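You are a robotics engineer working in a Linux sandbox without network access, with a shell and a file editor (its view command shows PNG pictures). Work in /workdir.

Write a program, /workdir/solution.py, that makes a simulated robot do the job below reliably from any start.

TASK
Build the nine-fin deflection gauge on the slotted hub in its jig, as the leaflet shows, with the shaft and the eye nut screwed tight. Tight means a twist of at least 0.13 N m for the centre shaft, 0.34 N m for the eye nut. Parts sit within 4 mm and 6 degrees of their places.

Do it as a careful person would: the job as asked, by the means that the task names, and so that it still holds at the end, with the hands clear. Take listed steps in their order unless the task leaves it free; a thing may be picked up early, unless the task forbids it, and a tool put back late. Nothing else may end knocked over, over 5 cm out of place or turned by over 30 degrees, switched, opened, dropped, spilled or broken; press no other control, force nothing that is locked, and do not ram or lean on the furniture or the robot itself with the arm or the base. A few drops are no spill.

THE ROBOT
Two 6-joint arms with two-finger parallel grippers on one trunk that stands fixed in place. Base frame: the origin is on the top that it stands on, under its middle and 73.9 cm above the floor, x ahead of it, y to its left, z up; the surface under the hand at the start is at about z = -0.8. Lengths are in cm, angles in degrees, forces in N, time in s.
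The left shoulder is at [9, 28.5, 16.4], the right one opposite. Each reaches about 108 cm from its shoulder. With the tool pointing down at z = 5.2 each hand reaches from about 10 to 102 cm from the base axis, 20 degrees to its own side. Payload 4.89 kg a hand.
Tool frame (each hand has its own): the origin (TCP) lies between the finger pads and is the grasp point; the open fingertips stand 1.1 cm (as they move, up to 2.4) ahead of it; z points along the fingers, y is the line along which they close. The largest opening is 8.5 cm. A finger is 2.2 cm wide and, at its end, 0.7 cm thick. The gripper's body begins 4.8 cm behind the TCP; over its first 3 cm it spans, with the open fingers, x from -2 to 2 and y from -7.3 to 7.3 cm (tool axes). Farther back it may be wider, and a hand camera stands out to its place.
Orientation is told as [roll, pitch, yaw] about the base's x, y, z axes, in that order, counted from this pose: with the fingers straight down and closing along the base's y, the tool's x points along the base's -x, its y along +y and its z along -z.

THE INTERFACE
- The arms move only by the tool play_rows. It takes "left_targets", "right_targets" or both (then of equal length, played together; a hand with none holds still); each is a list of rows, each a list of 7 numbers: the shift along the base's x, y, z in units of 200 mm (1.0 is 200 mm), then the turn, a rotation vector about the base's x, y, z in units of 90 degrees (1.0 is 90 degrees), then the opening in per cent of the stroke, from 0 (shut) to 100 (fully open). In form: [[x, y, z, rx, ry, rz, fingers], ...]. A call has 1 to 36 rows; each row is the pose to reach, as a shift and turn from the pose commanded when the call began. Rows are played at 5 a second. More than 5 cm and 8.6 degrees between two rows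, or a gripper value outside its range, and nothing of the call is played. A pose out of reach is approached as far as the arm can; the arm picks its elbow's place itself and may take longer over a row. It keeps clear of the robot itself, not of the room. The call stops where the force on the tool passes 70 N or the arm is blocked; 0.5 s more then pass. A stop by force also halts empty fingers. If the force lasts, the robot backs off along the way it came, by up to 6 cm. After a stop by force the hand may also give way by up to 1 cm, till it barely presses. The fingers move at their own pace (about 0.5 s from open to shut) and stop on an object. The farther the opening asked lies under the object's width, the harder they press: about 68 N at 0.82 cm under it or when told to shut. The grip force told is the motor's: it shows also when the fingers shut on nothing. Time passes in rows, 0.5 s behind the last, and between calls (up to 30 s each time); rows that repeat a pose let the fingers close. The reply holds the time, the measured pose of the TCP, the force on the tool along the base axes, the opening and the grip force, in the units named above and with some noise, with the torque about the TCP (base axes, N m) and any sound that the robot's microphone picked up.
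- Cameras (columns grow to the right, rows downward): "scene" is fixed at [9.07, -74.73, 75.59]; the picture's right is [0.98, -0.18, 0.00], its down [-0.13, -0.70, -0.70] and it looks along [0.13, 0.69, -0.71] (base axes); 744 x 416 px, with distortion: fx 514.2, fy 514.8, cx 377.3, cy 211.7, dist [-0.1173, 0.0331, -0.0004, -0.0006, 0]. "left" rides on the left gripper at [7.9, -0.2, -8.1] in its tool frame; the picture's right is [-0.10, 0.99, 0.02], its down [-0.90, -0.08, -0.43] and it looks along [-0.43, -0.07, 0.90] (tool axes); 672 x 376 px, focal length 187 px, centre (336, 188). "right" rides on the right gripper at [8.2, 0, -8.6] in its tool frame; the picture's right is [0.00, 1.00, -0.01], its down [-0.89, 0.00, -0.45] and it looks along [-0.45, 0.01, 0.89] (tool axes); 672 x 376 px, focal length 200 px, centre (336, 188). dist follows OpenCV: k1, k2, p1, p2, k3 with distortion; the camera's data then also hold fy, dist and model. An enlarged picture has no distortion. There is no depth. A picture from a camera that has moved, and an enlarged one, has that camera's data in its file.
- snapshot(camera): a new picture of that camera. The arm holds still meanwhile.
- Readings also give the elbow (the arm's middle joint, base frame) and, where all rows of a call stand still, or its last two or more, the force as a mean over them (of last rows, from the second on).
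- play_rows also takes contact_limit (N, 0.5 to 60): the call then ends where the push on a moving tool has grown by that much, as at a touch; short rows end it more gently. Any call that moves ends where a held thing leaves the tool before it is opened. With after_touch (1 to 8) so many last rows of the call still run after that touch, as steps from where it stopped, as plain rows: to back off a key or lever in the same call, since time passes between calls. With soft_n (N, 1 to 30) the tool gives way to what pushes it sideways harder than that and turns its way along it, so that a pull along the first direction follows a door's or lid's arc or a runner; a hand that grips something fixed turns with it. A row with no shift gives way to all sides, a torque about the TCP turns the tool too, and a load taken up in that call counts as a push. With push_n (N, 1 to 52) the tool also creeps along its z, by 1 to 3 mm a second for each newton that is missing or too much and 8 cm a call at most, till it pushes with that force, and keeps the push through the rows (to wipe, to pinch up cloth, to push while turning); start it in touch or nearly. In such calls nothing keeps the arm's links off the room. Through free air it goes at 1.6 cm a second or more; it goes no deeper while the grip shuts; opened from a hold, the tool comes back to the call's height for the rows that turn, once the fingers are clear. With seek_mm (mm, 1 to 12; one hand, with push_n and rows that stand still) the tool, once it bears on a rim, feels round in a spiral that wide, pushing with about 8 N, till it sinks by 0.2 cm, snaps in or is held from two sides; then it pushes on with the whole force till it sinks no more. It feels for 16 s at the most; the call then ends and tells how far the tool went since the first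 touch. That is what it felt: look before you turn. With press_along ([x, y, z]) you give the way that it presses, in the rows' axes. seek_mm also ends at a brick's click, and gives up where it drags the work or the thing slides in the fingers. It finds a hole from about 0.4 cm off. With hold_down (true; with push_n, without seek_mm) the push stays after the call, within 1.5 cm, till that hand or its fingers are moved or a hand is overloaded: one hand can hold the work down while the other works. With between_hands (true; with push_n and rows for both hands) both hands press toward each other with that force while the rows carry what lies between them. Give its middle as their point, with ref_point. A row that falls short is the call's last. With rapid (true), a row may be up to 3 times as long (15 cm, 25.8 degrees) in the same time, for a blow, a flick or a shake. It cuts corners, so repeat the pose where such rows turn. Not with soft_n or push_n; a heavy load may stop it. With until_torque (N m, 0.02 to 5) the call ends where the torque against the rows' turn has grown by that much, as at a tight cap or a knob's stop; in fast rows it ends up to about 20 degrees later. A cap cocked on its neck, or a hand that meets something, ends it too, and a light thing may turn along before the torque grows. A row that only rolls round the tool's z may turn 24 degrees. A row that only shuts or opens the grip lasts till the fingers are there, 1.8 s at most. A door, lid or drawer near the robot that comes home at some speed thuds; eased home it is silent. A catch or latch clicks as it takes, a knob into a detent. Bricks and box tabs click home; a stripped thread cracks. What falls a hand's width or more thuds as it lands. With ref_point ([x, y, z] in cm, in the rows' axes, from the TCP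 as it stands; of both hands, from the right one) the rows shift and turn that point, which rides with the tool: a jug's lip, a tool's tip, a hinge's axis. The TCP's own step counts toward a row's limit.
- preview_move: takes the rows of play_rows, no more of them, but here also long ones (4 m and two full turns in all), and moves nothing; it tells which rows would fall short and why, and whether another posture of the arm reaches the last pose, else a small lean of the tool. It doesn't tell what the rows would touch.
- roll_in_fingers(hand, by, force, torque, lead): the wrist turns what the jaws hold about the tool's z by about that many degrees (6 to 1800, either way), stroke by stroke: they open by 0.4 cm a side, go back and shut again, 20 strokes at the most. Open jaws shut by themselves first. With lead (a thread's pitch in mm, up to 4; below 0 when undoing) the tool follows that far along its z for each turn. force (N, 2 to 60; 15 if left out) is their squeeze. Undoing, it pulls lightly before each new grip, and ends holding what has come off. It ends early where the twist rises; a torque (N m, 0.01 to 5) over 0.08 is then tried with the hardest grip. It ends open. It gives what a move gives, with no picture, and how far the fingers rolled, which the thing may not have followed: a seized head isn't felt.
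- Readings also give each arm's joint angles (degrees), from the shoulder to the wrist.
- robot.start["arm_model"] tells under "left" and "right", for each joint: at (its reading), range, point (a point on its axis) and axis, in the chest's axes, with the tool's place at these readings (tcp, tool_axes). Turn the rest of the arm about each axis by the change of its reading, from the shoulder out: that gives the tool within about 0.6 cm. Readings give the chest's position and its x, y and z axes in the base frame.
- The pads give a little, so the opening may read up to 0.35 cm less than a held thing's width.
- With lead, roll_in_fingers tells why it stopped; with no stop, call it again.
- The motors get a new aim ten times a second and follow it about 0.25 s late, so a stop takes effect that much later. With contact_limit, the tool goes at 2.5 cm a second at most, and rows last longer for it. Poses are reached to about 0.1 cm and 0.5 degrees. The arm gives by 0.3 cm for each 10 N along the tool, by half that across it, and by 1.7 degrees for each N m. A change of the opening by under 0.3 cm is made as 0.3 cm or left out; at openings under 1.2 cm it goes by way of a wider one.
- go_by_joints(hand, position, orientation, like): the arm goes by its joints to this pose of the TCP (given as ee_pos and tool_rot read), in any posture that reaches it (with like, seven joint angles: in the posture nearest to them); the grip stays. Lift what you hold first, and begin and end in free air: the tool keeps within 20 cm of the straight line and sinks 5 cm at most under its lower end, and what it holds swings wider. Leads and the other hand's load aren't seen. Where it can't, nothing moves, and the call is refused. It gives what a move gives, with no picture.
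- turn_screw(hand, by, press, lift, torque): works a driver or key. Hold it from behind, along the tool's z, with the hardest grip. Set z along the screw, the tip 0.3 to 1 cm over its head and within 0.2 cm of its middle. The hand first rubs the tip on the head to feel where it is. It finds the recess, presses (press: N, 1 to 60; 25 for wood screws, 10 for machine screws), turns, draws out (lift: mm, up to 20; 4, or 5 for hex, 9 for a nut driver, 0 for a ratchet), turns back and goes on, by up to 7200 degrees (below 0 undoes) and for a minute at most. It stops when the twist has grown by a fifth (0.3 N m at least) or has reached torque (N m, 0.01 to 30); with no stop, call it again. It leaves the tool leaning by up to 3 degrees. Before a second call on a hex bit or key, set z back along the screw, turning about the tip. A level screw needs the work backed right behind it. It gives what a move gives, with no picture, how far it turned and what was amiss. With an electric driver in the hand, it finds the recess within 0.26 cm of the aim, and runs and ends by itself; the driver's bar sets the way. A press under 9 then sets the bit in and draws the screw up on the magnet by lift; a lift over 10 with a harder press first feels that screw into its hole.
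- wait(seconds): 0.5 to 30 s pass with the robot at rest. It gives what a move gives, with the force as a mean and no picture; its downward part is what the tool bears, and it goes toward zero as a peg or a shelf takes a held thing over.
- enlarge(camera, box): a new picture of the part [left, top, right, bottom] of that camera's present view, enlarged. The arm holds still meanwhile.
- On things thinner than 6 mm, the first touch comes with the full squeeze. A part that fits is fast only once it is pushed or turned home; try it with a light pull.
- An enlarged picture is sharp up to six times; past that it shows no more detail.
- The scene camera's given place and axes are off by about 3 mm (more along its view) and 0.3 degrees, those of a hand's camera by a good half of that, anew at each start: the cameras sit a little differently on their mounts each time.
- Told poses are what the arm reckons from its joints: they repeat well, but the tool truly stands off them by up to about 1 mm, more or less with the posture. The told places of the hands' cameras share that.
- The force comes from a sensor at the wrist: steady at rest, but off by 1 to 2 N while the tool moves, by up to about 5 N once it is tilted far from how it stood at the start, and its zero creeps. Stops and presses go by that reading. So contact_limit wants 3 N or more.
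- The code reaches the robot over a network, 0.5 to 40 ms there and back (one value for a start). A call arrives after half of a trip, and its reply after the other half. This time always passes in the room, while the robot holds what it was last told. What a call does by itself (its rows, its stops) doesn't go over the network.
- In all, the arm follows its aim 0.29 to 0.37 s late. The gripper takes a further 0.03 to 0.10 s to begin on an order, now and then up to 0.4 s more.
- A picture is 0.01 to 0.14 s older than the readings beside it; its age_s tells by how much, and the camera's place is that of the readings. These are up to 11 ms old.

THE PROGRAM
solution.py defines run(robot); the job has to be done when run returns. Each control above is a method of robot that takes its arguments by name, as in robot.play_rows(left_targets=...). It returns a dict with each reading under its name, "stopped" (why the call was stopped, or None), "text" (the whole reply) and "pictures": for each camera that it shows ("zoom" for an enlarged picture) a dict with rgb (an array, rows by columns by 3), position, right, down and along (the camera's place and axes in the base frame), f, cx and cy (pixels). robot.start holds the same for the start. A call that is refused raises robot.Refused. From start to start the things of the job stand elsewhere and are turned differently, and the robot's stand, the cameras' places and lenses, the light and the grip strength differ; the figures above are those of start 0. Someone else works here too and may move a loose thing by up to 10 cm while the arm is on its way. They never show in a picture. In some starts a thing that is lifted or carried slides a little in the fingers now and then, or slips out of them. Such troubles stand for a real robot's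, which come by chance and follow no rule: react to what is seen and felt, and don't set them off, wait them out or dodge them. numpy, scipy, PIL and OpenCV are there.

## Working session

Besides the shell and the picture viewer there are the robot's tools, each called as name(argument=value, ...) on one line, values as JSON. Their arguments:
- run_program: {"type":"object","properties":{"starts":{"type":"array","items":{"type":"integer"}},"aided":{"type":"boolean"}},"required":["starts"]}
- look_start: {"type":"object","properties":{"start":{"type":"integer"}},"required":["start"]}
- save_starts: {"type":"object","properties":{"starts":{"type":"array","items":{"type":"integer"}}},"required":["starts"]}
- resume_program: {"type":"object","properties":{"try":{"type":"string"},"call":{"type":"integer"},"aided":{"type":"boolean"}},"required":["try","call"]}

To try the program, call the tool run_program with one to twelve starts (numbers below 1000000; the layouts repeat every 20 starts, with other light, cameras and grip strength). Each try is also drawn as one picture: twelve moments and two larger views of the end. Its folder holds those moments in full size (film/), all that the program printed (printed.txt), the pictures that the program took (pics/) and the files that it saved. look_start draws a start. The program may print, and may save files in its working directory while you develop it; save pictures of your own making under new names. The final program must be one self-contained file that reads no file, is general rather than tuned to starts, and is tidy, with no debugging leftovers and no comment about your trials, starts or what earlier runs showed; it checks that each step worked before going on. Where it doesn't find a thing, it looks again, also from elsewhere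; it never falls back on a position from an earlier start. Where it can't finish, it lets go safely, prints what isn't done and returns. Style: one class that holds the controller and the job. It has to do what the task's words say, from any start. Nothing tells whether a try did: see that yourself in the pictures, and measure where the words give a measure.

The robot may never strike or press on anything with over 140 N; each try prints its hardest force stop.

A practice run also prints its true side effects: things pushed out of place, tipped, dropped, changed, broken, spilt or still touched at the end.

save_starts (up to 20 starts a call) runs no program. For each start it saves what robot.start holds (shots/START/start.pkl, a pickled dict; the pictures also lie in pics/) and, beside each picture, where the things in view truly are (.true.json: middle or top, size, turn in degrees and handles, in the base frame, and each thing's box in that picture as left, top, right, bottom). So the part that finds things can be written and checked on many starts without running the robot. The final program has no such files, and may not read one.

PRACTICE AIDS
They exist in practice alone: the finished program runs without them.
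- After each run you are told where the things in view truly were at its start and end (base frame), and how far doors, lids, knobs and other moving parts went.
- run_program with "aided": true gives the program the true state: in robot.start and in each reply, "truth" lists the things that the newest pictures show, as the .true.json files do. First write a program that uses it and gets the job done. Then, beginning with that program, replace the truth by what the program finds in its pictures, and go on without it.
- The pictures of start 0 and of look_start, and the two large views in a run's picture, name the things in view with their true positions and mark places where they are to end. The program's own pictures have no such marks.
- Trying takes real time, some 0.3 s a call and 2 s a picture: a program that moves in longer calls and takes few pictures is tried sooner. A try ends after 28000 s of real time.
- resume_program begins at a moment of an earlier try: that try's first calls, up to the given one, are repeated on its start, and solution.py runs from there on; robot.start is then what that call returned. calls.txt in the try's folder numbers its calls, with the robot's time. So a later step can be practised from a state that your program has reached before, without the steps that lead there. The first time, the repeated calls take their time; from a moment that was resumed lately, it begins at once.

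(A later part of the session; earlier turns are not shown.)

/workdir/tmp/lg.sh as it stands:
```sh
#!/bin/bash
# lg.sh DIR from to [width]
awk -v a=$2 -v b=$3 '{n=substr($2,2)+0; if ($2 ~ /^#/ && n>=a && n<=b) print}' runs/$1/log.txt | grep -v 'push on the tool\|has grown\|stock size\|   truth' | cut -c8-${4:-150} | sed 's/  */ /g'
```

```bash
cd /workdir; tmp/lg.sh 049_start455 400 720 170 | grep -v slowly | head -50; echo; tmp/lg.sh 049_start452 90 100 150 | grep -A1 "detect nut"; tmp/lg.sh 049_start452 380 560 200 | grep -v slowly | head -40
```

```text
#400 lower short -0.03 push [0.1 0. 0.1]
#402 shut 3.60 of 3.65 [0.2, -0.3, 2.6] 71.3
#405 realign 0.48 cap at [31.17 -2.85 16.37] tilt 0.0 yaw 14
#405 moved [-0.01 -0. -0. ] q [-45. 49. 25. -0. -0. -1.] held collar at [31.17 -2.9 22.69] tilt 0.0 yaw 14
#410 lower short 0.19 push [-0.9 -0.5 -0.1]
#414 sits 0.73 collar at [31.14 -2.74 18.83] tilt 0.4 yaw 14
#414 sits True [-0.03 0.11 -0.18]
#414 MOUNT nut 14 cpu 75
#414 plan left cost 1.25 [-62. 41. 3. -17. 10. 29.] cam -0.9
#419 measure 0.74 nut at [23.18 -6.55 0.32] tilt 101.0 yaw -32
#419 plan left cost 1.24 [-62. 41. 3. -17. 10. 29.] cam -0.9
#421 measure 0.68 nut at [23.18 -6.55 0.27] tilt 101.9 yaw -33
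#427 lower short -0.45 push [ 0. -0.7 0.2]
#429 shut 2.49 of 2.44 [-0.9, -0.8, 2.7] 71.8
#432 meeting [ 8.72 35.67 29.94 40.28 -44.09 -140.44]
#433 > play_rows ['heard: thud', 'stopped in row 27 (left hand): the held thing left the tool; the commanded pose is now the measured one']
#433 eye nut: it slipped out of the fingers
#435 MOUNT nut 14 cpu 79
#445 detect nut 1 -> 0 best left 0.92
#502 detect nut 1 -> 1 best left 0.00
#502 1.16 nut at [11.2 33.88 0.24] tilt 101.5 yaw -149
#502 eye nut: neither hand can get at it
#503 MOUNT nut 14 cpu 107
#513 detect nut 1 -> 1 best left 0.74
#513 0.85 nut at [50.24 -6.77 19.18] tilt 13.4 yaw 78
#513 plan right cost 4.28 [ 20. 58. 21. 9. 10. -121.] cam 1.0
#515 measure 0.10 nut at [50.49 -5.86 19.18] tilt 15.2 yaw 74
#515 eye nut: it isn't where it seemed to be
#516 MOUNT nut 14 cpu 133
#527 detect nut 1 -> 0 best left 0.80
#586 detect nut 1 -> 1 best left 0.66
#586 1.12 nut at [11.21 33.86 0.19] tilt 101.5 yaw -149
#586 eye nut: neither hand can get at it
#587 MOUNT nut 14 cpu 182
#645 detect nut 1 -> 0 best left 0.86
#703 detect nut 1 -> 1 best left 0.61
#703 1.13 nut at [11.21 33.88 0.22] tilt 101.5 yaw -149
#703 eye nut: neither hand can get at it
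#704 MOUNT nut 14 cpu 227
#714 detect nut 1 -> 0 best left 0.87

#97 detect nut 1 -> 1 best left 0.53
#97 0.66 nut at [ 10.39 -28.72 2.32] tilt 0.0 yaw -121
#383 sits 0.77 collar at [29.82 -6.38 19.48] tilt 0.1 yaw -63
#383 sits True [ 0.05 -0.05 -0.17]
#383 MOUNT nut 14 cpu 90
#383 plan right cost 2.20 [ 36. 23. 4. 28. -12. -159.] cam -0.9
#385 measure 0.26 nut at [ 10.28 -28.12 2.33] tilt 1.2 yaw -130
#385 eye nut: it isn't where it seemed to be
#386 MOUNT nut 14 cpu 90
#393 > play_rows ["right hand out of reach, approached as far as the arm can: row 20 (row 20: the arm would meet the robot's body; short by 2.1 cm an"]
#394 eye nut: the arm didn't get there
#394 MOUNT nut 14 cpu 91
#454 detect nut 1 -> 0 best left 0.64
#464 detect nut 1 -> 1 best left 0.69
#464 0.80 nut at [ 1.11 -23.25 1. ] tilt 72.5 yaw -76
#464 plan right cost 1.68 [ 79. 28. 3. 28. -12. -158.] cam -1.0
#468 measure 0.39 nut at [ 0.5 -24.58 0.88] tilt 73.9 yaw 46
#468 eye nut: neither hand can get at it
#469 MOUNT nut 14 cpu 139
#529 detect nut 1 -> 1 best left 0.52
#529 1.32 nut at [ 1.4 -24.6 0.96] tilt 115.0 yaw 123
#529 plan right cost 2.33 [ 81. 28. 2. 27. -13. 24.] cam -1.0
#533 measure 0.72 nut at [ 1.34 -24.62 0.87] tilt 114.4 yaw 124
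#533 plan right cost 2.40 [ 81. 28. 2. 27. -13. 24.] cam -1.0
#535 measure 0.73 nut at [ 1.34 -24.63 0.88] tilt 114.5 yaw 124
#541 lower short -0.23 push [ 0.5 -0.6 -0.7]
#543 shut 4.24 of 4.08 [0.2, 0.0, 5.6] 67.3
#546 meeting [ 19.63 33.83 30.76 -40.41 33.29 19.24]
#548 sight 0.34 nut at [41.63 -0.21 29.67] tilt 33.0 yaw 144
#550 sight 0.32 nut at [41.64 -0.23 29.68] tilt 32.9 yaw 146
#553 shut 0.96 of 0.87 [2.3, 2.2, -2.3] 67.8
#558 realign 0.65 cap at [29.79 -6.28 16.96] tilt 0.0 yaw 17
#558 moved [ 0.02 0.05 -0. ] q [-49. 52. 31. 0. 0. 86.] held nut at [29.78 -6.34 28.72] tilt 0.2 yaw -143
```

View /workdir/runs/049_start455/film.png

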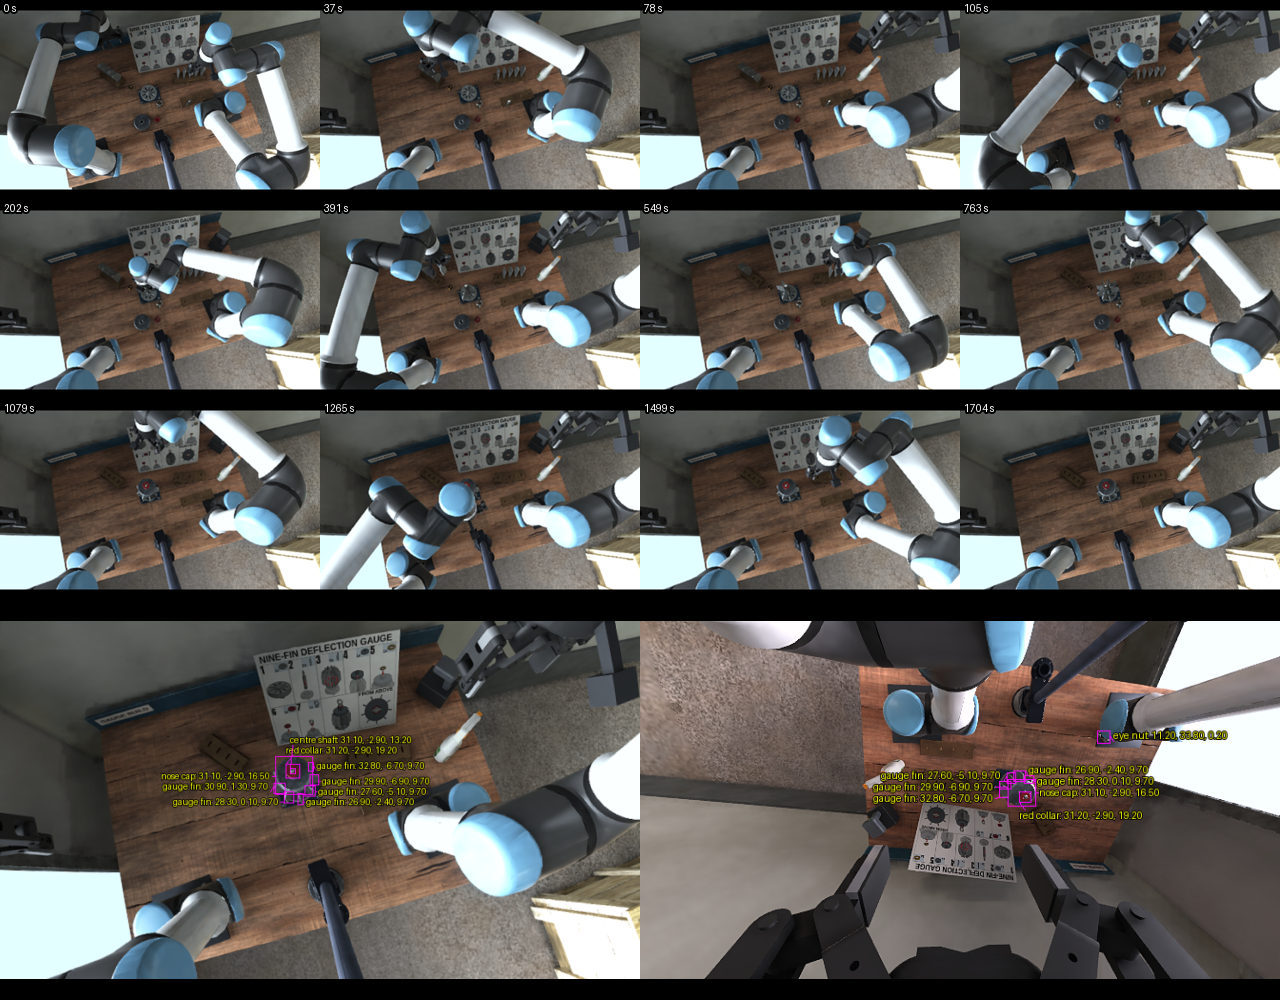

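```bash
cd /workdir; cat dev/build.sh; wc -l dev/p*.py; ls runs | tail -30
```

```text
#!/bin/bash
# build.sh -> final; build.sh dbg [try call [steps]] -> debug build
cd /workdir
python - "$@" <<'P'
import sys,os
s='\n\n\n'.join(open(f'dev/p{i}.py').read().rstrip() for i in range(1,6))+'\n'
a=sys.argv[1:]
if a: s+=open('dev/dbg.py').read()+'RESUME=%r\nSTEPS=%s\n'%((a[1],int(a[2])) if a[1:] else None,a[3] if a[3:] else 99)
if a: s+='DROPS=%r\nSEED=%s\n'%(os.environ.get('DROPS','').split(),os.environ.get('SEED',0))
open('solution.py','w').write(s); compile(s,'s','exec')
P
  221 dev/p1.py
  366 dev/p2.py
  213 dev/p3.py
  332 dev/p4.py
  793 dev/p5.py
 1925 total
040_start439
041_start431
042_start431
043_start431
044_start432
044_start440
044_start441
044_start442
044_start443
044_start444
044_start445
044_start446
044_start447
044_start448
044_start449
045_start442
046_start442
047_start442
048_start442
049_start450
049_start451
049_start452
049_start453
049_start454
049_start455
049_start456
049_start457
049_start458
049_start459
049_start460
```

```bash
cd /workdir; cat dev/p5.py
```

```text
# ---------------------------------------------------------------- the controller and the job

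PARKED = np.array([0., 10, 72, 0, 0, 0])
# the arm's azimuth and stretch for each view of the bench, and the hand's turn in each round of such views
SURVEY = ((0, 22), (0, 34), (25, 44), (42, 52), (62, 40), (25, 26))
SURVEY_YAWS = (0., 70., -50.)
# the hand's turn, distance and tilt for each view of the hub
CALIBRATION = ((-135, 20, 0), (-45, 20, 0), (45, 20, 0), (135, 20, 0),
               (90, 38, 0), (90, 27, 22), (-90, 27, 22), (-90, 38, 0))
# how much of the shift and of the wrist's turn is done at a route's middle corner, and how far that bulges out
DETOURS = ((.5, .5, 0), (0, 1, 0), (1, 0, 0), (.5, .5, 10), (.5, .5, -10))
COLLISION, SAG = 4, 3
NO_BALLS, FAR_AWAY = np.zeros((0, 4)), np.array([[0, 0, 999, 0]])
SHAFT_TORQUE, NUT_TORQUE, THREAD_LEAD, THREAD_TRAVEL = .25, .5, .15, .6
ATTEMPTS = 10


class GaugeBuilder:
    """A step that fails raises RuntimeError and is tried again; LookupError ends the job."""

    def __init__(self, robot):
        self.robot, self.now = robot, dict(robot.start)
        self.opening = dict.fromkeys(HANDS, STROKE)
        self.load, self.gripped = dict.fromkeys(HANDS), dict.fromkeys(HANDS)
        self.snags = {hand: [] for hand in HANDS}
        self.error = {hand: np.zeros(9) for hand in HANDS}
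        self.camera = {}
        for hand in HANDS:
            p, R = self.pose(hand)
            camera = self.camera[hand] = view_of(robot.start['pictures'][hand], hand, R)
            camera.eye, camera.axes = (camera.eye - p) @ R, R.T @ camera.axes
        self.bench, self.size = -.5, np.ones(3)
        self.built, self.loose, self.fixtures, self.phantoms = [], [], [], []
        self.overviews, self.tried_grasps, self.missed_seats = [], [], []
        self.searches = cycle((SURVEY_YAWS[0], None, *SURVEY_YAWS[1:]))
        self.room = room_map([], self.bench, [])
        self.origin = self.missed_at = None

    # ------------------------------------------------------------ readings and plain moves

    def call(self, control, **arguments):
        """Works one of the robot's controls, notes the readings and checks that no load has been lost."""
        reply = getattr(self.robot, control)(**arguments)
        self.now.update(reply)
        for hand in HANDS:
            if self.load[hand] and self.width(hand) < .55 * self.gripped[hand]:
                self.missed_at, self.load[hand] = self.pose(hand)[0], None
                raise RuntimeError('it slipped out of the fingers')
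        return reply

    def pose(self, hand):
        R = Rotation.from_euler('xyz', self.now[hand + '_tool_rot'], degrees=True).as_matrix() @ FINGERS_DOWN
        return self.now[hand + '_ee_pos'] + self.error[hand][6:], R

    def posture(self, hand):
        return posture(hand, *self.pose(hand))

    def width(self, hand):
        return self.now[hand + '_grip_width']

    def held(self, hand):
        (p, R), load = self.pose(hand), self.load[hand]
        return thing(load.kind, p + R @ load.p, R @ load.R, load.size)

    def force_at_rest(self, hand):
        return np.array(self.call('wait', seconds=.5)[hand + '_contact_force'])

    def play(self, hand, places, turns, **options):
        """Moves the tool through these poses; tells why it stopped short, if it did."""
        while len(places):
            p, R = self.pose(hand)
            swings = turn_of(turns[:36] @ R.T)
            count = np.r_[norm(swings) > 150, True].argmax()
            fingers = np.full(count, 100 * self.opening[hand] / STROKE)
            rows = np.c_[(places[:count] - p) / 20, swings[:count] / 90, fingers]
            if stopped := self.call('play_rows', **{hand + '_targets': rows.tolist()}, **options)['stopped']:
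                return stopped
            if norm(self.pose(hand)[0] - places[count - 1]) > .7:
                raise RuntimeError("the arm didn't get there")
            places, turns = places[count:], turns[count:]
        return None

    def glide(self, hand, p, R=None, pace=ROW_SHIFT, **options):
        """A straight move."""
        start, axes = self.pose(hand)
        swing = np.zeros(3) if R is None else turn_of(R @ axes.T)
        count = int(max(norm(p - start) / pace, norm(swing) / ROW_TURN)) + 1
        share = np.arange(1, count + 1) / count
        return self.play(hand, start + np.outer(share, p - start), turn(swing, share) @ axes, **options)

    def shift(self, hand, step, **options):
        return self.glide(hand, self.pose(hand)[0] + step, **options)

    def roll(self, hand, angle, sink=0., about=None, **options):
        """Turns the tool clockwise about an upright axis, by default its own."""
        p, R = self.pose(hand)
        about, count = p if about is None else about, int(abs(angle) / ROW_TURN) + 1
        share = np.arange(1, count + 1) / count
        swings = turn(UP, -share * angle)
        return self.play(hand, about + swings @ (p - about) - np.outer(share, sink * UP), swings @ R, **options)

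    def grip(self, hand, opening):
        self.opening[hand] = min(opening, STROKE)
        self.shift(hand, 0.)

    # ------------------------------------------------------------ keeping clear

    def crowding(self, hand, q, opening, load=NO_BALLS, spare=None, beside=None, finger_room=.5):
        """For rows of postures, how near the arm comes to anything: 0 is well clear, 1 about touching."""
        arm, load = arm_balls(hand, q, opening, load)
        if beside is None:
            beside = arm_balls(OTHER[hand], PARKED[None], STROKE)[0][0]
        balls = np.concatenate([arm, load], 1)
        gap = thing_gaps(balls, [part for part in self.built + self.loose + self.fixtures if part is not spare])
        above = balls[..., 2] - balls[..., 3] - self.bench
        above[FINGERS] += 1
        gap = np.minimum(np.minimum(gap, above), gaps(balls, beside) - 2)
        gap[LOWER_ARM] = np.minimum(gap[LOWER_ARM], gaps(arm[LOWER_ARM], STAND))
        gap[:, :arm.shape[1]] = np.minimum(gap[:, :arm.shape[1]], gaps(arm, MAST) - 1)
        gap[HAND] = np.minimum(gap[HAND], gaps(arm[HAND], arm[TRUNK]) - 2.5)
        wanted = np.full(gap.shape, 2.)
        wanted[FINGERS] = finger_room
        known = np.clip(1 - gap / wanted, 0, 1) ** 2 + 6 * np.maximum(-gap, 0)
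        free = room_gaps(self.room, balls)
        free[ELBOW] = np.minimum(free[ELBOW], ELBOW_ROOM - abs(arm[ELBOW][..., 1]) - arm[ELBOW][..., 3])
        unknown = np.maximum(2.5 - free, 0) ** 1.5 / 8
        snagged = sum(2 * np.exp(-norm((q - snag) / (12, 6, 6, 20, 20, 60)) ** 2) for snag in self.snags[hand])
        return known.max(1) + unknown.max(1) + snagged + 50 * barred(q)

    def approach_cost(self, hand, p, R, opening, rises=(0, 4, 9, 15), **options):
        """For each pose, the crowding on coming straight down to it."""
        q = posture(hand, p, R)[:, None] + np.outer(rises, (0, 0, 1, 0, 0, 0))
        return self.crowding(hand, q.reshape(-1, 6), opening, **options).reshape(len(p), -1).max(1)

    def arm(self, hand):
        return arm_balls(hand, self.posture(hand)[None], self.width(hand))[0][0]

    def route(self, hand, goal):
        """Rows of postures to the goal: up, across and down, as low and as straight as is clear."""
        start = self.posture(hand)
        load = load_balls(self.load[hand], SAG) if self.load[hand] else NO_BALLS
        crowding = partial(self.crowding, hand, opening=max(self.width(hand), self.opening[hand]),
                           beside=self.arm(OTHER[hand]))
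        given, options = crowding(np.array([start, goal])).max(), []
        lowest = min((max if self.load[hand] else min)(start[2], goal[2]), 45)
        for (shifted, turned, bulge), height in product(DETOURS, np.arange(lowest, 60, 2.5)):
            ends = np.array([start, goal])
            ends[:, 2] = np.maximum(ends[:, 2], height)
            corner = ends[0] + np.repeat([shifted, turned], 3) * (ends[1] - ends[0]) + (0, bulge, 0, 0, 0, 0)
            straight = (shifted, turned, bulge) == DETOURS[0]
            across = through(hand, *ends) if straight else through(hand, ends[0], corner, ends[1])
            up, down = through(hand, start, ends[0]), through(hand, ends[1], goal)
            worst = max(crowding(across, load=load, finger_room=2).max(), crowding(np.r_[up, down]).max() - given)
            options.append((worst + height / 200 + .15 * (not straight), np.r_[up, across, down]))
            if worst < .01:
                break
        cost, q = min(options, key=lambda option: option[0])
        if cost > COLLISION + given:
            raise RuntimeError('there is no clear way')
        return q

    def lift_clear(self, hand):
        self.shift(hand, max(43 - self.pose(hand)[0][2], 0) * UP)

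    def bring_round(self, hand):
        """Brings an arm that reaches backward over its shoulder into the posture that routes are planned for."""
        for _ in range(4):
            first = self.now[hand + '_joint angles'][0]
            q = np.array([[first * INWARD[hand], 12, 60, 0, 0, 0]])
            if abs(wrap(q[0, 0] - self.posture(hand)[0])) < 10:
                return
            self.lift_clear(hand)
            lean, bend = arm_angles(q)[:, 0].tolist()
            self.call('go_by_joints', hand=hand, position=poses(hand, q)[0][0].tolist(),
                      orientation=[0, 0, first * INWARD[hand]], like=[first, lean, 0, bend, lean + bend, 90, 0])
        raise RuntimeError("the arm can't be brought round")

    def travel(self, hand, goal):
        """Goes to a posture, feeling its way where the room isn't known to be clear or a missing part may be.

        Where the arm is held up, it backs off, and the spot is shunned from then on.
        """
        self.bring_round(hand)
        q, load = self.route(hand, goal), self.load[hand]
        arm, carried = arm_balls(hand, q, self.width(hand), load_balls(load, SAG) if load else NO_BALLS)
        low = np.concatenate([arm[HAND], carried], 1)[..., 2].min(1) < self.bench + CAP_TOP * self.size[2] + 4
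        rising = np.diff(q[:, 2], append=0) > .01
        doubtful = (room_gaps(self.room, arm[HAND]).min(1) < 0) | (low & ~rising & any(map(self.lacking, PARTS)))
        try:
            for slowly, rows in groupby(range(len(q)), ndimage.binary_dilation(doubtful).item):
                if self.play(hand, *poses(hand, q[list(rows)]), **({'contact_limit': 12} if slowly else {})):
                    raise RuntimeError('the arm was stopped on its way')
        except (RuntimeError, self.robot.Refused):
            if self.load[hand] is load:
                row = norm(q - self.posture(hand)).argmin()
                self.snags[hand].append(q[min(row + 1, len(q) - 1)])
                self.glide(hand, *(path[max(row - 1, 0)] for path in poses(hand, q)), pace=1)
            raise

    def go(self, hand, p, R):
        self.travel(hand, posture(hand, p, R))

    def parked(self, hand):
        return abs(self.posture(hand) - PARKED).max() < 2

    def park(self, hand):
        if not self.parked(hand):
            self.travel(hand, PARKED)

    def make_ready(self):
        """Lifts both hands and parks them, the one that is farther out of the way first."""
        for hand in HANDS:
            self.lift_clear(hand)
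        for hand in sorted(HANDS, key=lambda hand: self.posture(hand)[0] * INWARD[hand]):
            self.park(hand)

    # ------------------------------------------------------------ looking

    def picture(self, hand, box=None):
        """A view from the hand's camera, enlarged if a box is given, with what the robot covers marked."""
        if box is None:
            picture = self.call('snapshot', camera=hand)['pictures'][hand]
        else:
            picture = self.call('enlarge', camera=hand, box=[float(edge) for edge in box])['pictures']['zoom']
        view = view_of(picture, hand, self.pose(hand)[1])
        remount(view, self.error[hand])
        balls = np.concatenate([self.arm('left'), self.arm('right'), STAND])
        view.blind = balls[norm(balls[:, :3] - view.eye) > balls[:, 3] + 1]
        view.unblocked = unblocked(view)
        return view

    def zoom(self, hand, points, margin):
        """An enlarged picture that shows these points and this much round them."""
        camera, (p, R) = self.camera[hand], self.pose(hand)
        points, full = (points - p) @ R, np.array(camera.rgb.shape[1::-1])
        pixels, spare = project(camera, points), margin * camera.f / norm(points - camera.eye)[:, None]
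        low, high = (pixels - spare).min(0), (pixels + spare).max(0)
        half = full / 2 * np.clip(((high - low) / full).max(), 1 / 6, 1 / 1.5)
        centre = np.clip((low + high) / 2, half, full - half)
        return self.picture(hand, np.r_[centre - half, centre + half])

    def look_at(self, hand, part, margin=2.):
        return self.zoom(hand, at(part, DRAWINGS[part.kind].box), margin)

    def overview(self, hand):
        view = self.picture(hand)
        view.wood = bare_wood(view, self.bench)
        self.overviews.append(view)

    def map_room(self):
        self.room = room_map(self.overviews, self.bench, self.built + self.loose + self.fixtures)

    def survey(self, yaw=0.):
        """Views of the whole bench from high above."""
        views, self.overviews = [], []
        for hand in HANDS:
            self.park(OTHER[hand])
            self.opening[hand] = STROKE
            for azimuth, stretch in SURVEY:
                self.travel(hand, np.array([azimuth * INWARD[hand], stretch, 40, 0, 0, (yaw - azimuth) * INWARD[hand]]))
                self.overview(hand)
                views += [self.picture(hand, (207, top, 465, top + 144)) for top in (0, 90, 170)[:2 + (stretch > 30)]]
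        return views

    def stand_off(self, hand, point, sights, nearest=14., spare=None):
        """Brings the camera where it has a free view of the point, from another side than along these sight lines."""
        self.park(OTHER[hand])
        now, options = self.posture(hand), []
        R = np.array([downward(yaw, tilt) for yaw in np.arange(0., 360, 30) for tilt in (0., 14.)])
        for distance, aside in product(nearest + np.array([0, 7, 14, 22]), (0, .6, -.6)):
            target = distance * (UP + aside * LEFT)
            q, line = posture(hand, point - R @ target, R), self.camera[hand].eye - target
            beam = np.array([(*(target + along * unit(line)), 0) for along in np.arange(5, distance + 6, 2)])
            arm, rays = arm_balls(hand, q, STROKE, beam)
            past_robot = np.minimum(gaps(rays, arm[TRUNK]), gaps(rays, STAND)).min(1)
            cost = (2 * self.crowding(hand, q, STROKE, finger_room=2) + 2 * np.clip(1 - past_robot / 3, 0, 1)
                    + np.minimum(self.crowding(hand, q, STROKE, beam[:8], spare), 1) / 2
                    + distance / 80 + abs(aside) / 3 + abs(q[:, 5] - now[5]) / 900)
            for sight in sights:
                cost += np.exp(-(norm(R @ unit(line) - unit(sight)) / .4) ** 2)
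< truncated lines 281-507 >
...s = OTHER[giver], self.load[giver], []
        spot = free_spot(load)
        for x, y, z, rise, swing in product((24, 33, 42), (-12, 0, 12), (30, 38), (25, 40, 55), (-25, 0, 25)):
            axis = unit(heading(90. * INWARD[giver] + swing) + np.tan(np.radians(rise)) * UP)
            R = frame(axis, -UP) @ frame(load.R[:, 2], UP).T
            p = (x, y, z) - R @ at(load, spot[0])
            part = thing(load.kind, p + R @ load.p, R @ load.R, load.size)
            ahead = np.cross(axis, UP) if load.kind == 'shaft' else part.R[:, 0]
            over_gauge = norm((p - self.built[0].p) * LEVEL) < 11
            for side in (1, -1):
                way = holding(part, spot, frame(-axis, side * ahead), axis)
                cost = z / 100 + .3 * over_gauge + .3 * (side < 0 and load.kind == 'fin')
                options.append((cost, posture(giver, p, R), posture(giver, p - 8 * R[:, 2], R),
                                posture(taker, way.p, way.R), posture(taker, way.hover, way.R)))
        cost, *postures = map(np.array, zip(*options))
        for hand, q, balls in zip((giver, giver, taker, taker), postures, (load_balls(load, 0), *[NO_BALLS] * 3)):
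            cost += self.crowding(hand, q, 6, balls, beside=FAR_AWAY) + ((q[:, 3:] / (110, 80, 300)) ** 4).sum(1)
        return postures[0][cost.argmin()], poses(taker, postures[2][cost.argmin()][None])[1][0]

    def hand_over(self, giver):
        """Passes a part that was taken lying to the other hand, which takes it by its top."""
        taker, (meeting, axes) = OTHER[giver], self.plan_meeting(giver)
        self.travel(giver, meeting)
        spot, part = free_spot(self.load[giver]), self.held(giver)
        views = [self.look_at(giver, part, 1.3)]
        part = sighted(part, views, self.pose(giver)[1], [.2, .05, .05, 2, 2, 6])
        way = holding(part, spot, axes, -axes[:, 2])
        self.opening[taker] = way.opening + .6
        self.go(taker, way.hover, axes)
        part = sighted(part, views + [self.look_at(taker, part, 1.8)], axes, [.2, .2, .1, 2, 1, 3])
        ahead = axes[:, 0] if part.kind == 'shaft' else part.R[:, 0] * np.sign(part.R[:, 0] @ axes[:, 0])
        way = holding(part, spot, frame(-part.R[:, 2], ahead), part.R[:, 2])
        self.glide(taker, way.hover - way.back, way.R)
        if self.glide(taker, way.p, way.R, pace=.4, contact_limit=5):
            raise RuntimeError('the hands met')
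        load = self.shut_on(taker, part, way.width)
        self.load[giver], self.load[taker] = None, load
        self.grip(giver, self.width(giver) + 2)
        self.shift(giver, -8 * self.pose(giver)[1][:, 2], pace=2)
        self.park(giver)
        return taker

    def realign(self, hand, seat):
        """Measures the hub, which has some play in its jig, and moves what is built and the seat with it."""
        mark = next((part for part in self.built if part.kind == 'cap'), self.built[0])
        others = [part for part in self.built if part is not mark] + [self.held(hand)]
        pieces = cut([self.look_at(hand, mark, .5)], mark, .5)
        start = search([moved(mark, R=turn(UP, yaw)) for yaw in ((-3., 0., 3.) if mark.kind == 'hub' else (0.,))],
                       pieces, lattice(.4, .08), .08, others)
        seen = fit(start, pieces, [.3, .3, 0, 0, 0, 3 * (mark.kind == 'hub')], .2, others)
        if likeness(seen, pieces, others=others)[0] < .35:
            return seat
        R = seen.R @ mark.R.T
        *self.built, seat = (thing(part.kind, seen.p + R @ (part.p - mark.p), R @ part.R, part.size)
                             for part in self.built + [seat])
        return seat

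    def lower(self, hand, goal, free, limit=7, back=UP):
        """Goes down till the load bears; tells how far short of the goal that is."""
        self.shift(hand, ((goal - self.pose(hand)[0]) @ back - .45) * back, pace=.28, contact_limit=limit)
        push = self.force_at_rest(hand) - free
        self.shift(hand, np.clip(push * (.015, .015, .03), -.3, .6))
        return (self.pose(hand)[0] - goal) @ back

    def insert(self, hand, seat, depth):
        """Lowers the held part into its seat, feeling round for it if it stops high.

        As the part may have slid in the fingers, the rim's height is then felt beside the seat.
        """
        p, R = carrying(self.load[hand], seat)
        free, rim, lift = self.force_at_rest(hand), depth, min(depth, TAB_HEIGHT * self.size[2]) + .3
        for offset in (0, .7 * seat.R[:, 1], *sorted(lattice(.45, .2), key=norm)):
            self.glide(hand, (p + offset) * LEVEL + self.pose(hand)[0][2] * UP, R)
            short = self.lower(hand, p, free)
            if short < .25:
                return
            if short < rim - min(.45, depth / 2):
                self.lower(hand, p, free, 12)
                return
            self.shift(hand, lift * UP, pace=1)
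            rim, lift = short, .25
        raise RuntimeError("it doesn't go into its seat")

    def place(self, hand, seat):
        """Sets the held part on the gauge and starts it on its thread, if it has one; gives its true seat."""
        p, R = carrying(self.load[hand], seat)
        depth = PARTS[seat.kind].depth * self.size[2]
        self.go(hand, p + (depth + 1.8 + SAG * (seat.kind in LYING)) * UP, R)
        if seat.kind != 'cap':
            seat = self.realign(hand, seat)
        self.insert(hand, seat, depth)
        if seat.kind in THREADED:
            self.roll(hand, 60, .08, seat.p, until_torque=.15)
            seat.R = frame(UP, self.held(hand).R[:, 0])
        return seat

    def release(self, hand, spread):
        """Opens the fingers by this much and lifts them off the part."""
        top = top_of(self.held(hand)) if self.load[hand] else self.pose(hand)[0][2] + 4
        self.load[hand] = None
        self.grip(hand, self.width(hand) + spread)
        self.shift(hand, max(top + 4.5 - self.pose(hand)[0][2], 3) * UP, pace=1.5)

    def reach_over(self, spot, opening):
        """Brings the lower hand down, open, over the part that was fitted last."""
        part, hand = self.built[-1], min(HANDS, key=lambda hand: self.pose(hand)[0][2])
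        way = min((holding(part, spot, frame(-UP, side * part.R[:, 0]), UP) for side in (1, -1)),
                  key=lambda way: abs(posture(hand, way.p, way.R)[5] - 20))
        self.opening[hand] = opening
        self.go(hand, way.hover, way.R)
        if self.glide(hand, way.p, way.R, pace=.4, contact_limit=6) and self.pose(hand)[0][2] > way.p[2] + .4:
            raise RuntimeError('the fingers met something beside it')
        return hand, way

    def twist(self, hand):
        return self.call('wait', seconds=.5)[hand + '_torque'][2]

    def nip_up(self, hand, slack):
        """Turns on in small steps; tells whether the twist at rest came up to the nut's torque."""
        for _ in range(24):
            self.roll(hand, 1.5)
            if self.twist(hand) - slack > NUT_TORQUE:
                return True
        return False

    def sits(self, hand, seat):
        """Whether pictures show the part on its seat; one that they show off it counts as loose."""
        point, views = middle_of(seat) * LEVEL + top_of(seat) * UP, []
        sights = [self.pose(hand)[1] @ (self.camera[hand].eye - 14 * UP)]
        for askew in (False, False, True):
            self.stand_off(hand, point, sights + [view.eye - point for view in views])
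            views.append(self.look_at(hand, seat, 1.5))
            seen, score = seen_on(seat, views, [part for part in self.built if part is not seat], askew)
            off, plain = middle_of(seen) - middle_of(seat), score > .42
            if plain and norm(off * LEVEL) < .45 and -.9 < off[2] < .6:
                return True
        self.loose += [seen] if plain else []
        return False

    def let_go(self):
        """Frees both hands: an empty one backs off, and a held part goes back where it came from."""
        for hand in sorted(HANDS, key=lambda hand: bool(self.load[hand])):
            p, R = self.pose(hand)
            if self.load[hand]:
                home, load = self.origin, self.load[hand]
                if lies(home) and load.R[2, 2] < -.8:
                    home = self.standing_room(hand, load)
                self.park(OTHER[hand])
                p, R = carrying(load, home)
                self.go(hand, p + 6 * UP, R)
                self.glide(hand, p + 5.5 * UP, R)
                self.lower(hand, p, self.force_at_rest(hand))
                self.release(hand, 1.2)
                self.loose.append(home)
            elif p[2] < 45:
                if not self.opening[hand]:
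                    self.grip(hand, self.width(hand) + .8)
                if self.crowding(hand, posture(hand, p - 6 * R[:, 2], R)[None], self.width(hand))[0] < COLLISION:
                    self.shift(hand, -6 * R[:, 2], pace=1.5)

    def standing_room(self, hand, load):
        """Where a part that is held by its top can be stood: on the bare bench or, a fin, in an empty slot."""
        if load.kind == 'fin':
            homes = [thing('fin', rack.p, rack.R, rack.size) for rack in self.fixtures if rack.kind == 'rack']
        else:
            places = self.built[0].p * LEVEL + self.bench * UP + lattice(24, 4)
            balls = np.c_[places + UP, np.zeros(len(places))]
            free = np.minimum(thing_gaps(balls, self.built + self.loose + self.fixtures), room_gaps(self.room, balls))
            homes = [thing(load.kind, place, R, load.size) for place in places[free > free.max() - 1]
                     for R in turn(UP, np.arange(6) * 60.)]
        p, R = map(np.array, zip(*(carrying(load, home) for home in homes)))
        cost = self.approach_cost(hand, p, R, STANDING[load.kind][2]) + norm(p - self.origin.p) / 500
        return homes[cost.argmin()]

    # ------------------------------------------------------------ the job

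    def fetch(self, kind):
        """Gets one part into a hand that holds it by its top; gives that hand."""
        hand = self.pick(self.locate(kind))
        return self.hand_over(hand) if lies(self.origin) else hand

    def mount(self, kind):
        """Fetches one part and fits it; one that slips out over its seat may have fallen into it."""
        hand = self.fetch(kind)
        seat = self.best_seat(hand, self.load[hand])[1]
        try:
            seat = self.place(hand, seat)
        except RuntimeError:
            if self.load[hand] or norm((self.missed_at - middle_of(seat)) * LEVEL) > 4:
                raise
        self.missed_at = seat.p
        self.release(hand, .75 if kind == 'fin' else 1.6)
        if not self.sits(hand, seat):
            self.missed_seats.append(seat)
            raise RuntimeError("it isn't on its seat")
        self.built.append(seat)
        self.phantoms, self.missed_at = [], None

    def tighten_shaft(self):
        """Takes the shaft by its thick part and rolls it down its thread until it is tight."""
        hand, _ = self.reach_over(((0, 0, SHAFT_HEIGHT), 6.5, 2.55), 4.5)
        for _ in range(4):
            reply = self.call('roll_in_fingers', hand=hand, by=1800, force=20,
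                              torque=SHAFT_TORQUE, lead=10 * THREAD_LEAD)
            if 'rose to the torque asked' in str(reply['stopped']):
                return self.finish_screw(hand)
        raise RuntimeError("it doesn't come tight")

    def tighten_nut(self):
        """Turns the nut down half a turn at a time, and the last of the way in small steps."""
        nut, (hand, way) = self.built[-1], self.reach_over(STANDING['nut'], 6.2)
        for _ in range(16):
            free, slack = self.force_at_rest(hand), self.now[hand + '_torque'][2]
            self.shut_on(hand, nut, way.width)
            self.shift(hand, np.clip(.012 * (self.force_at_rest(hand) - free) * LEVEL, -.2, .2))
            stroke = self.posture(hand)[5] + 90
            try:
                if self.roll(hand, stroke, stroke / 360 * THREAD_LEAD, until_torque=.15) and self.nip_up(hand, slack):
                    break
            finally:
                nut.R = frame(UP, self.pose(hand)[1][:, 0])
            self.grip(hand, 6.2)
            if self.posture(hand)[5] < -15:
                self.roll(hand, -180)
        else:
            raise RuntimeError("it doesn't come tight")
        self.finish_screw(hand)

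    def finish_screw(self, hand):
        """Lets go of the part that was tightened, and checks that it has gone down its thread."""
        self.release(hand, 1.6)
        self.built[-1] = moved(self.built[-1], -THREAD_TRAVEL * self.size[2] * UP)
        if not self.sits(hand, self.built[-1]):
            raise LookupError(f"the {PARTS[self.built.pop().kind].name} is tight but not down on its seat")

    def persevere(self, name, step, *arguments):
        """Does a step, freeing the hands and starting it afresh whenever it fails."""
        for _ in range(ATTEMPTS):
            try:
                return step(*arguments)
            except (RuntimeError, ValueError, cv2.error, self.robot.Refused) as trouble:
                print(f'{name}: {trouble}')
                self.free_hands()
        raise LookupError(f'the {name} failed {ATTEMPTS} times')

    def free_hands(self):
        for _ in range(3):
            try:
                return self.let_go()
            except (RuntimeError, self.robot.Refused) as trouble:
                print(f'letting go: {trouble}')
        raise LookupError("a hand can't be freed")

    def prepare(self):
        """Finds the hub, the fixtures, the parts and whatever else stands about."""
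        self.make_ready()
        views = self.find_hub()
        self.fixtures = find_fixtures(views, self.built[0], self.bench)
        self.take_stock(views)
        if fins := [part for part in self.loose if part.kind == 'fin' and not lies(part)]:
            tall = stature(views, fins, self.bench)
            for part in self.built + self.loose + self.fixtures:
                part.size[2] = self.size[2] = tall
        self.map_room()

    def run(self):
        left = list(ORDER)
        try:
            self.persevere('first look', self.prepare)
            for kind in ORDER:
                self.persevere(PARTS[kind].name, self.mount, kind)
                if kind in THREADED:
                    self.persevere(PARTS[kind].name, self.tighten_shaft if kind == 'shaft' else self.tighten_nut)
                left.remove(kind)
            print('The gauge is built, with the shaft and the eye nut tight.')
        except LookupError as trouble:
            undone = ', '.join(f'{left.count(kind)} {PARTS[kind].name}' for kind in dict.fromkeys(left))
            print(f'Stopped: {trouble}. Not fitted or not tight: {undone}.')
            with suppress(LookupError):
                self.free_hands()
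        for hand in HANDS:
            with suppress(RuntimeError, self.robot.Refused):
                self.park(hand)


def run(robot):
    GaugeBuilder(robot).run()
```

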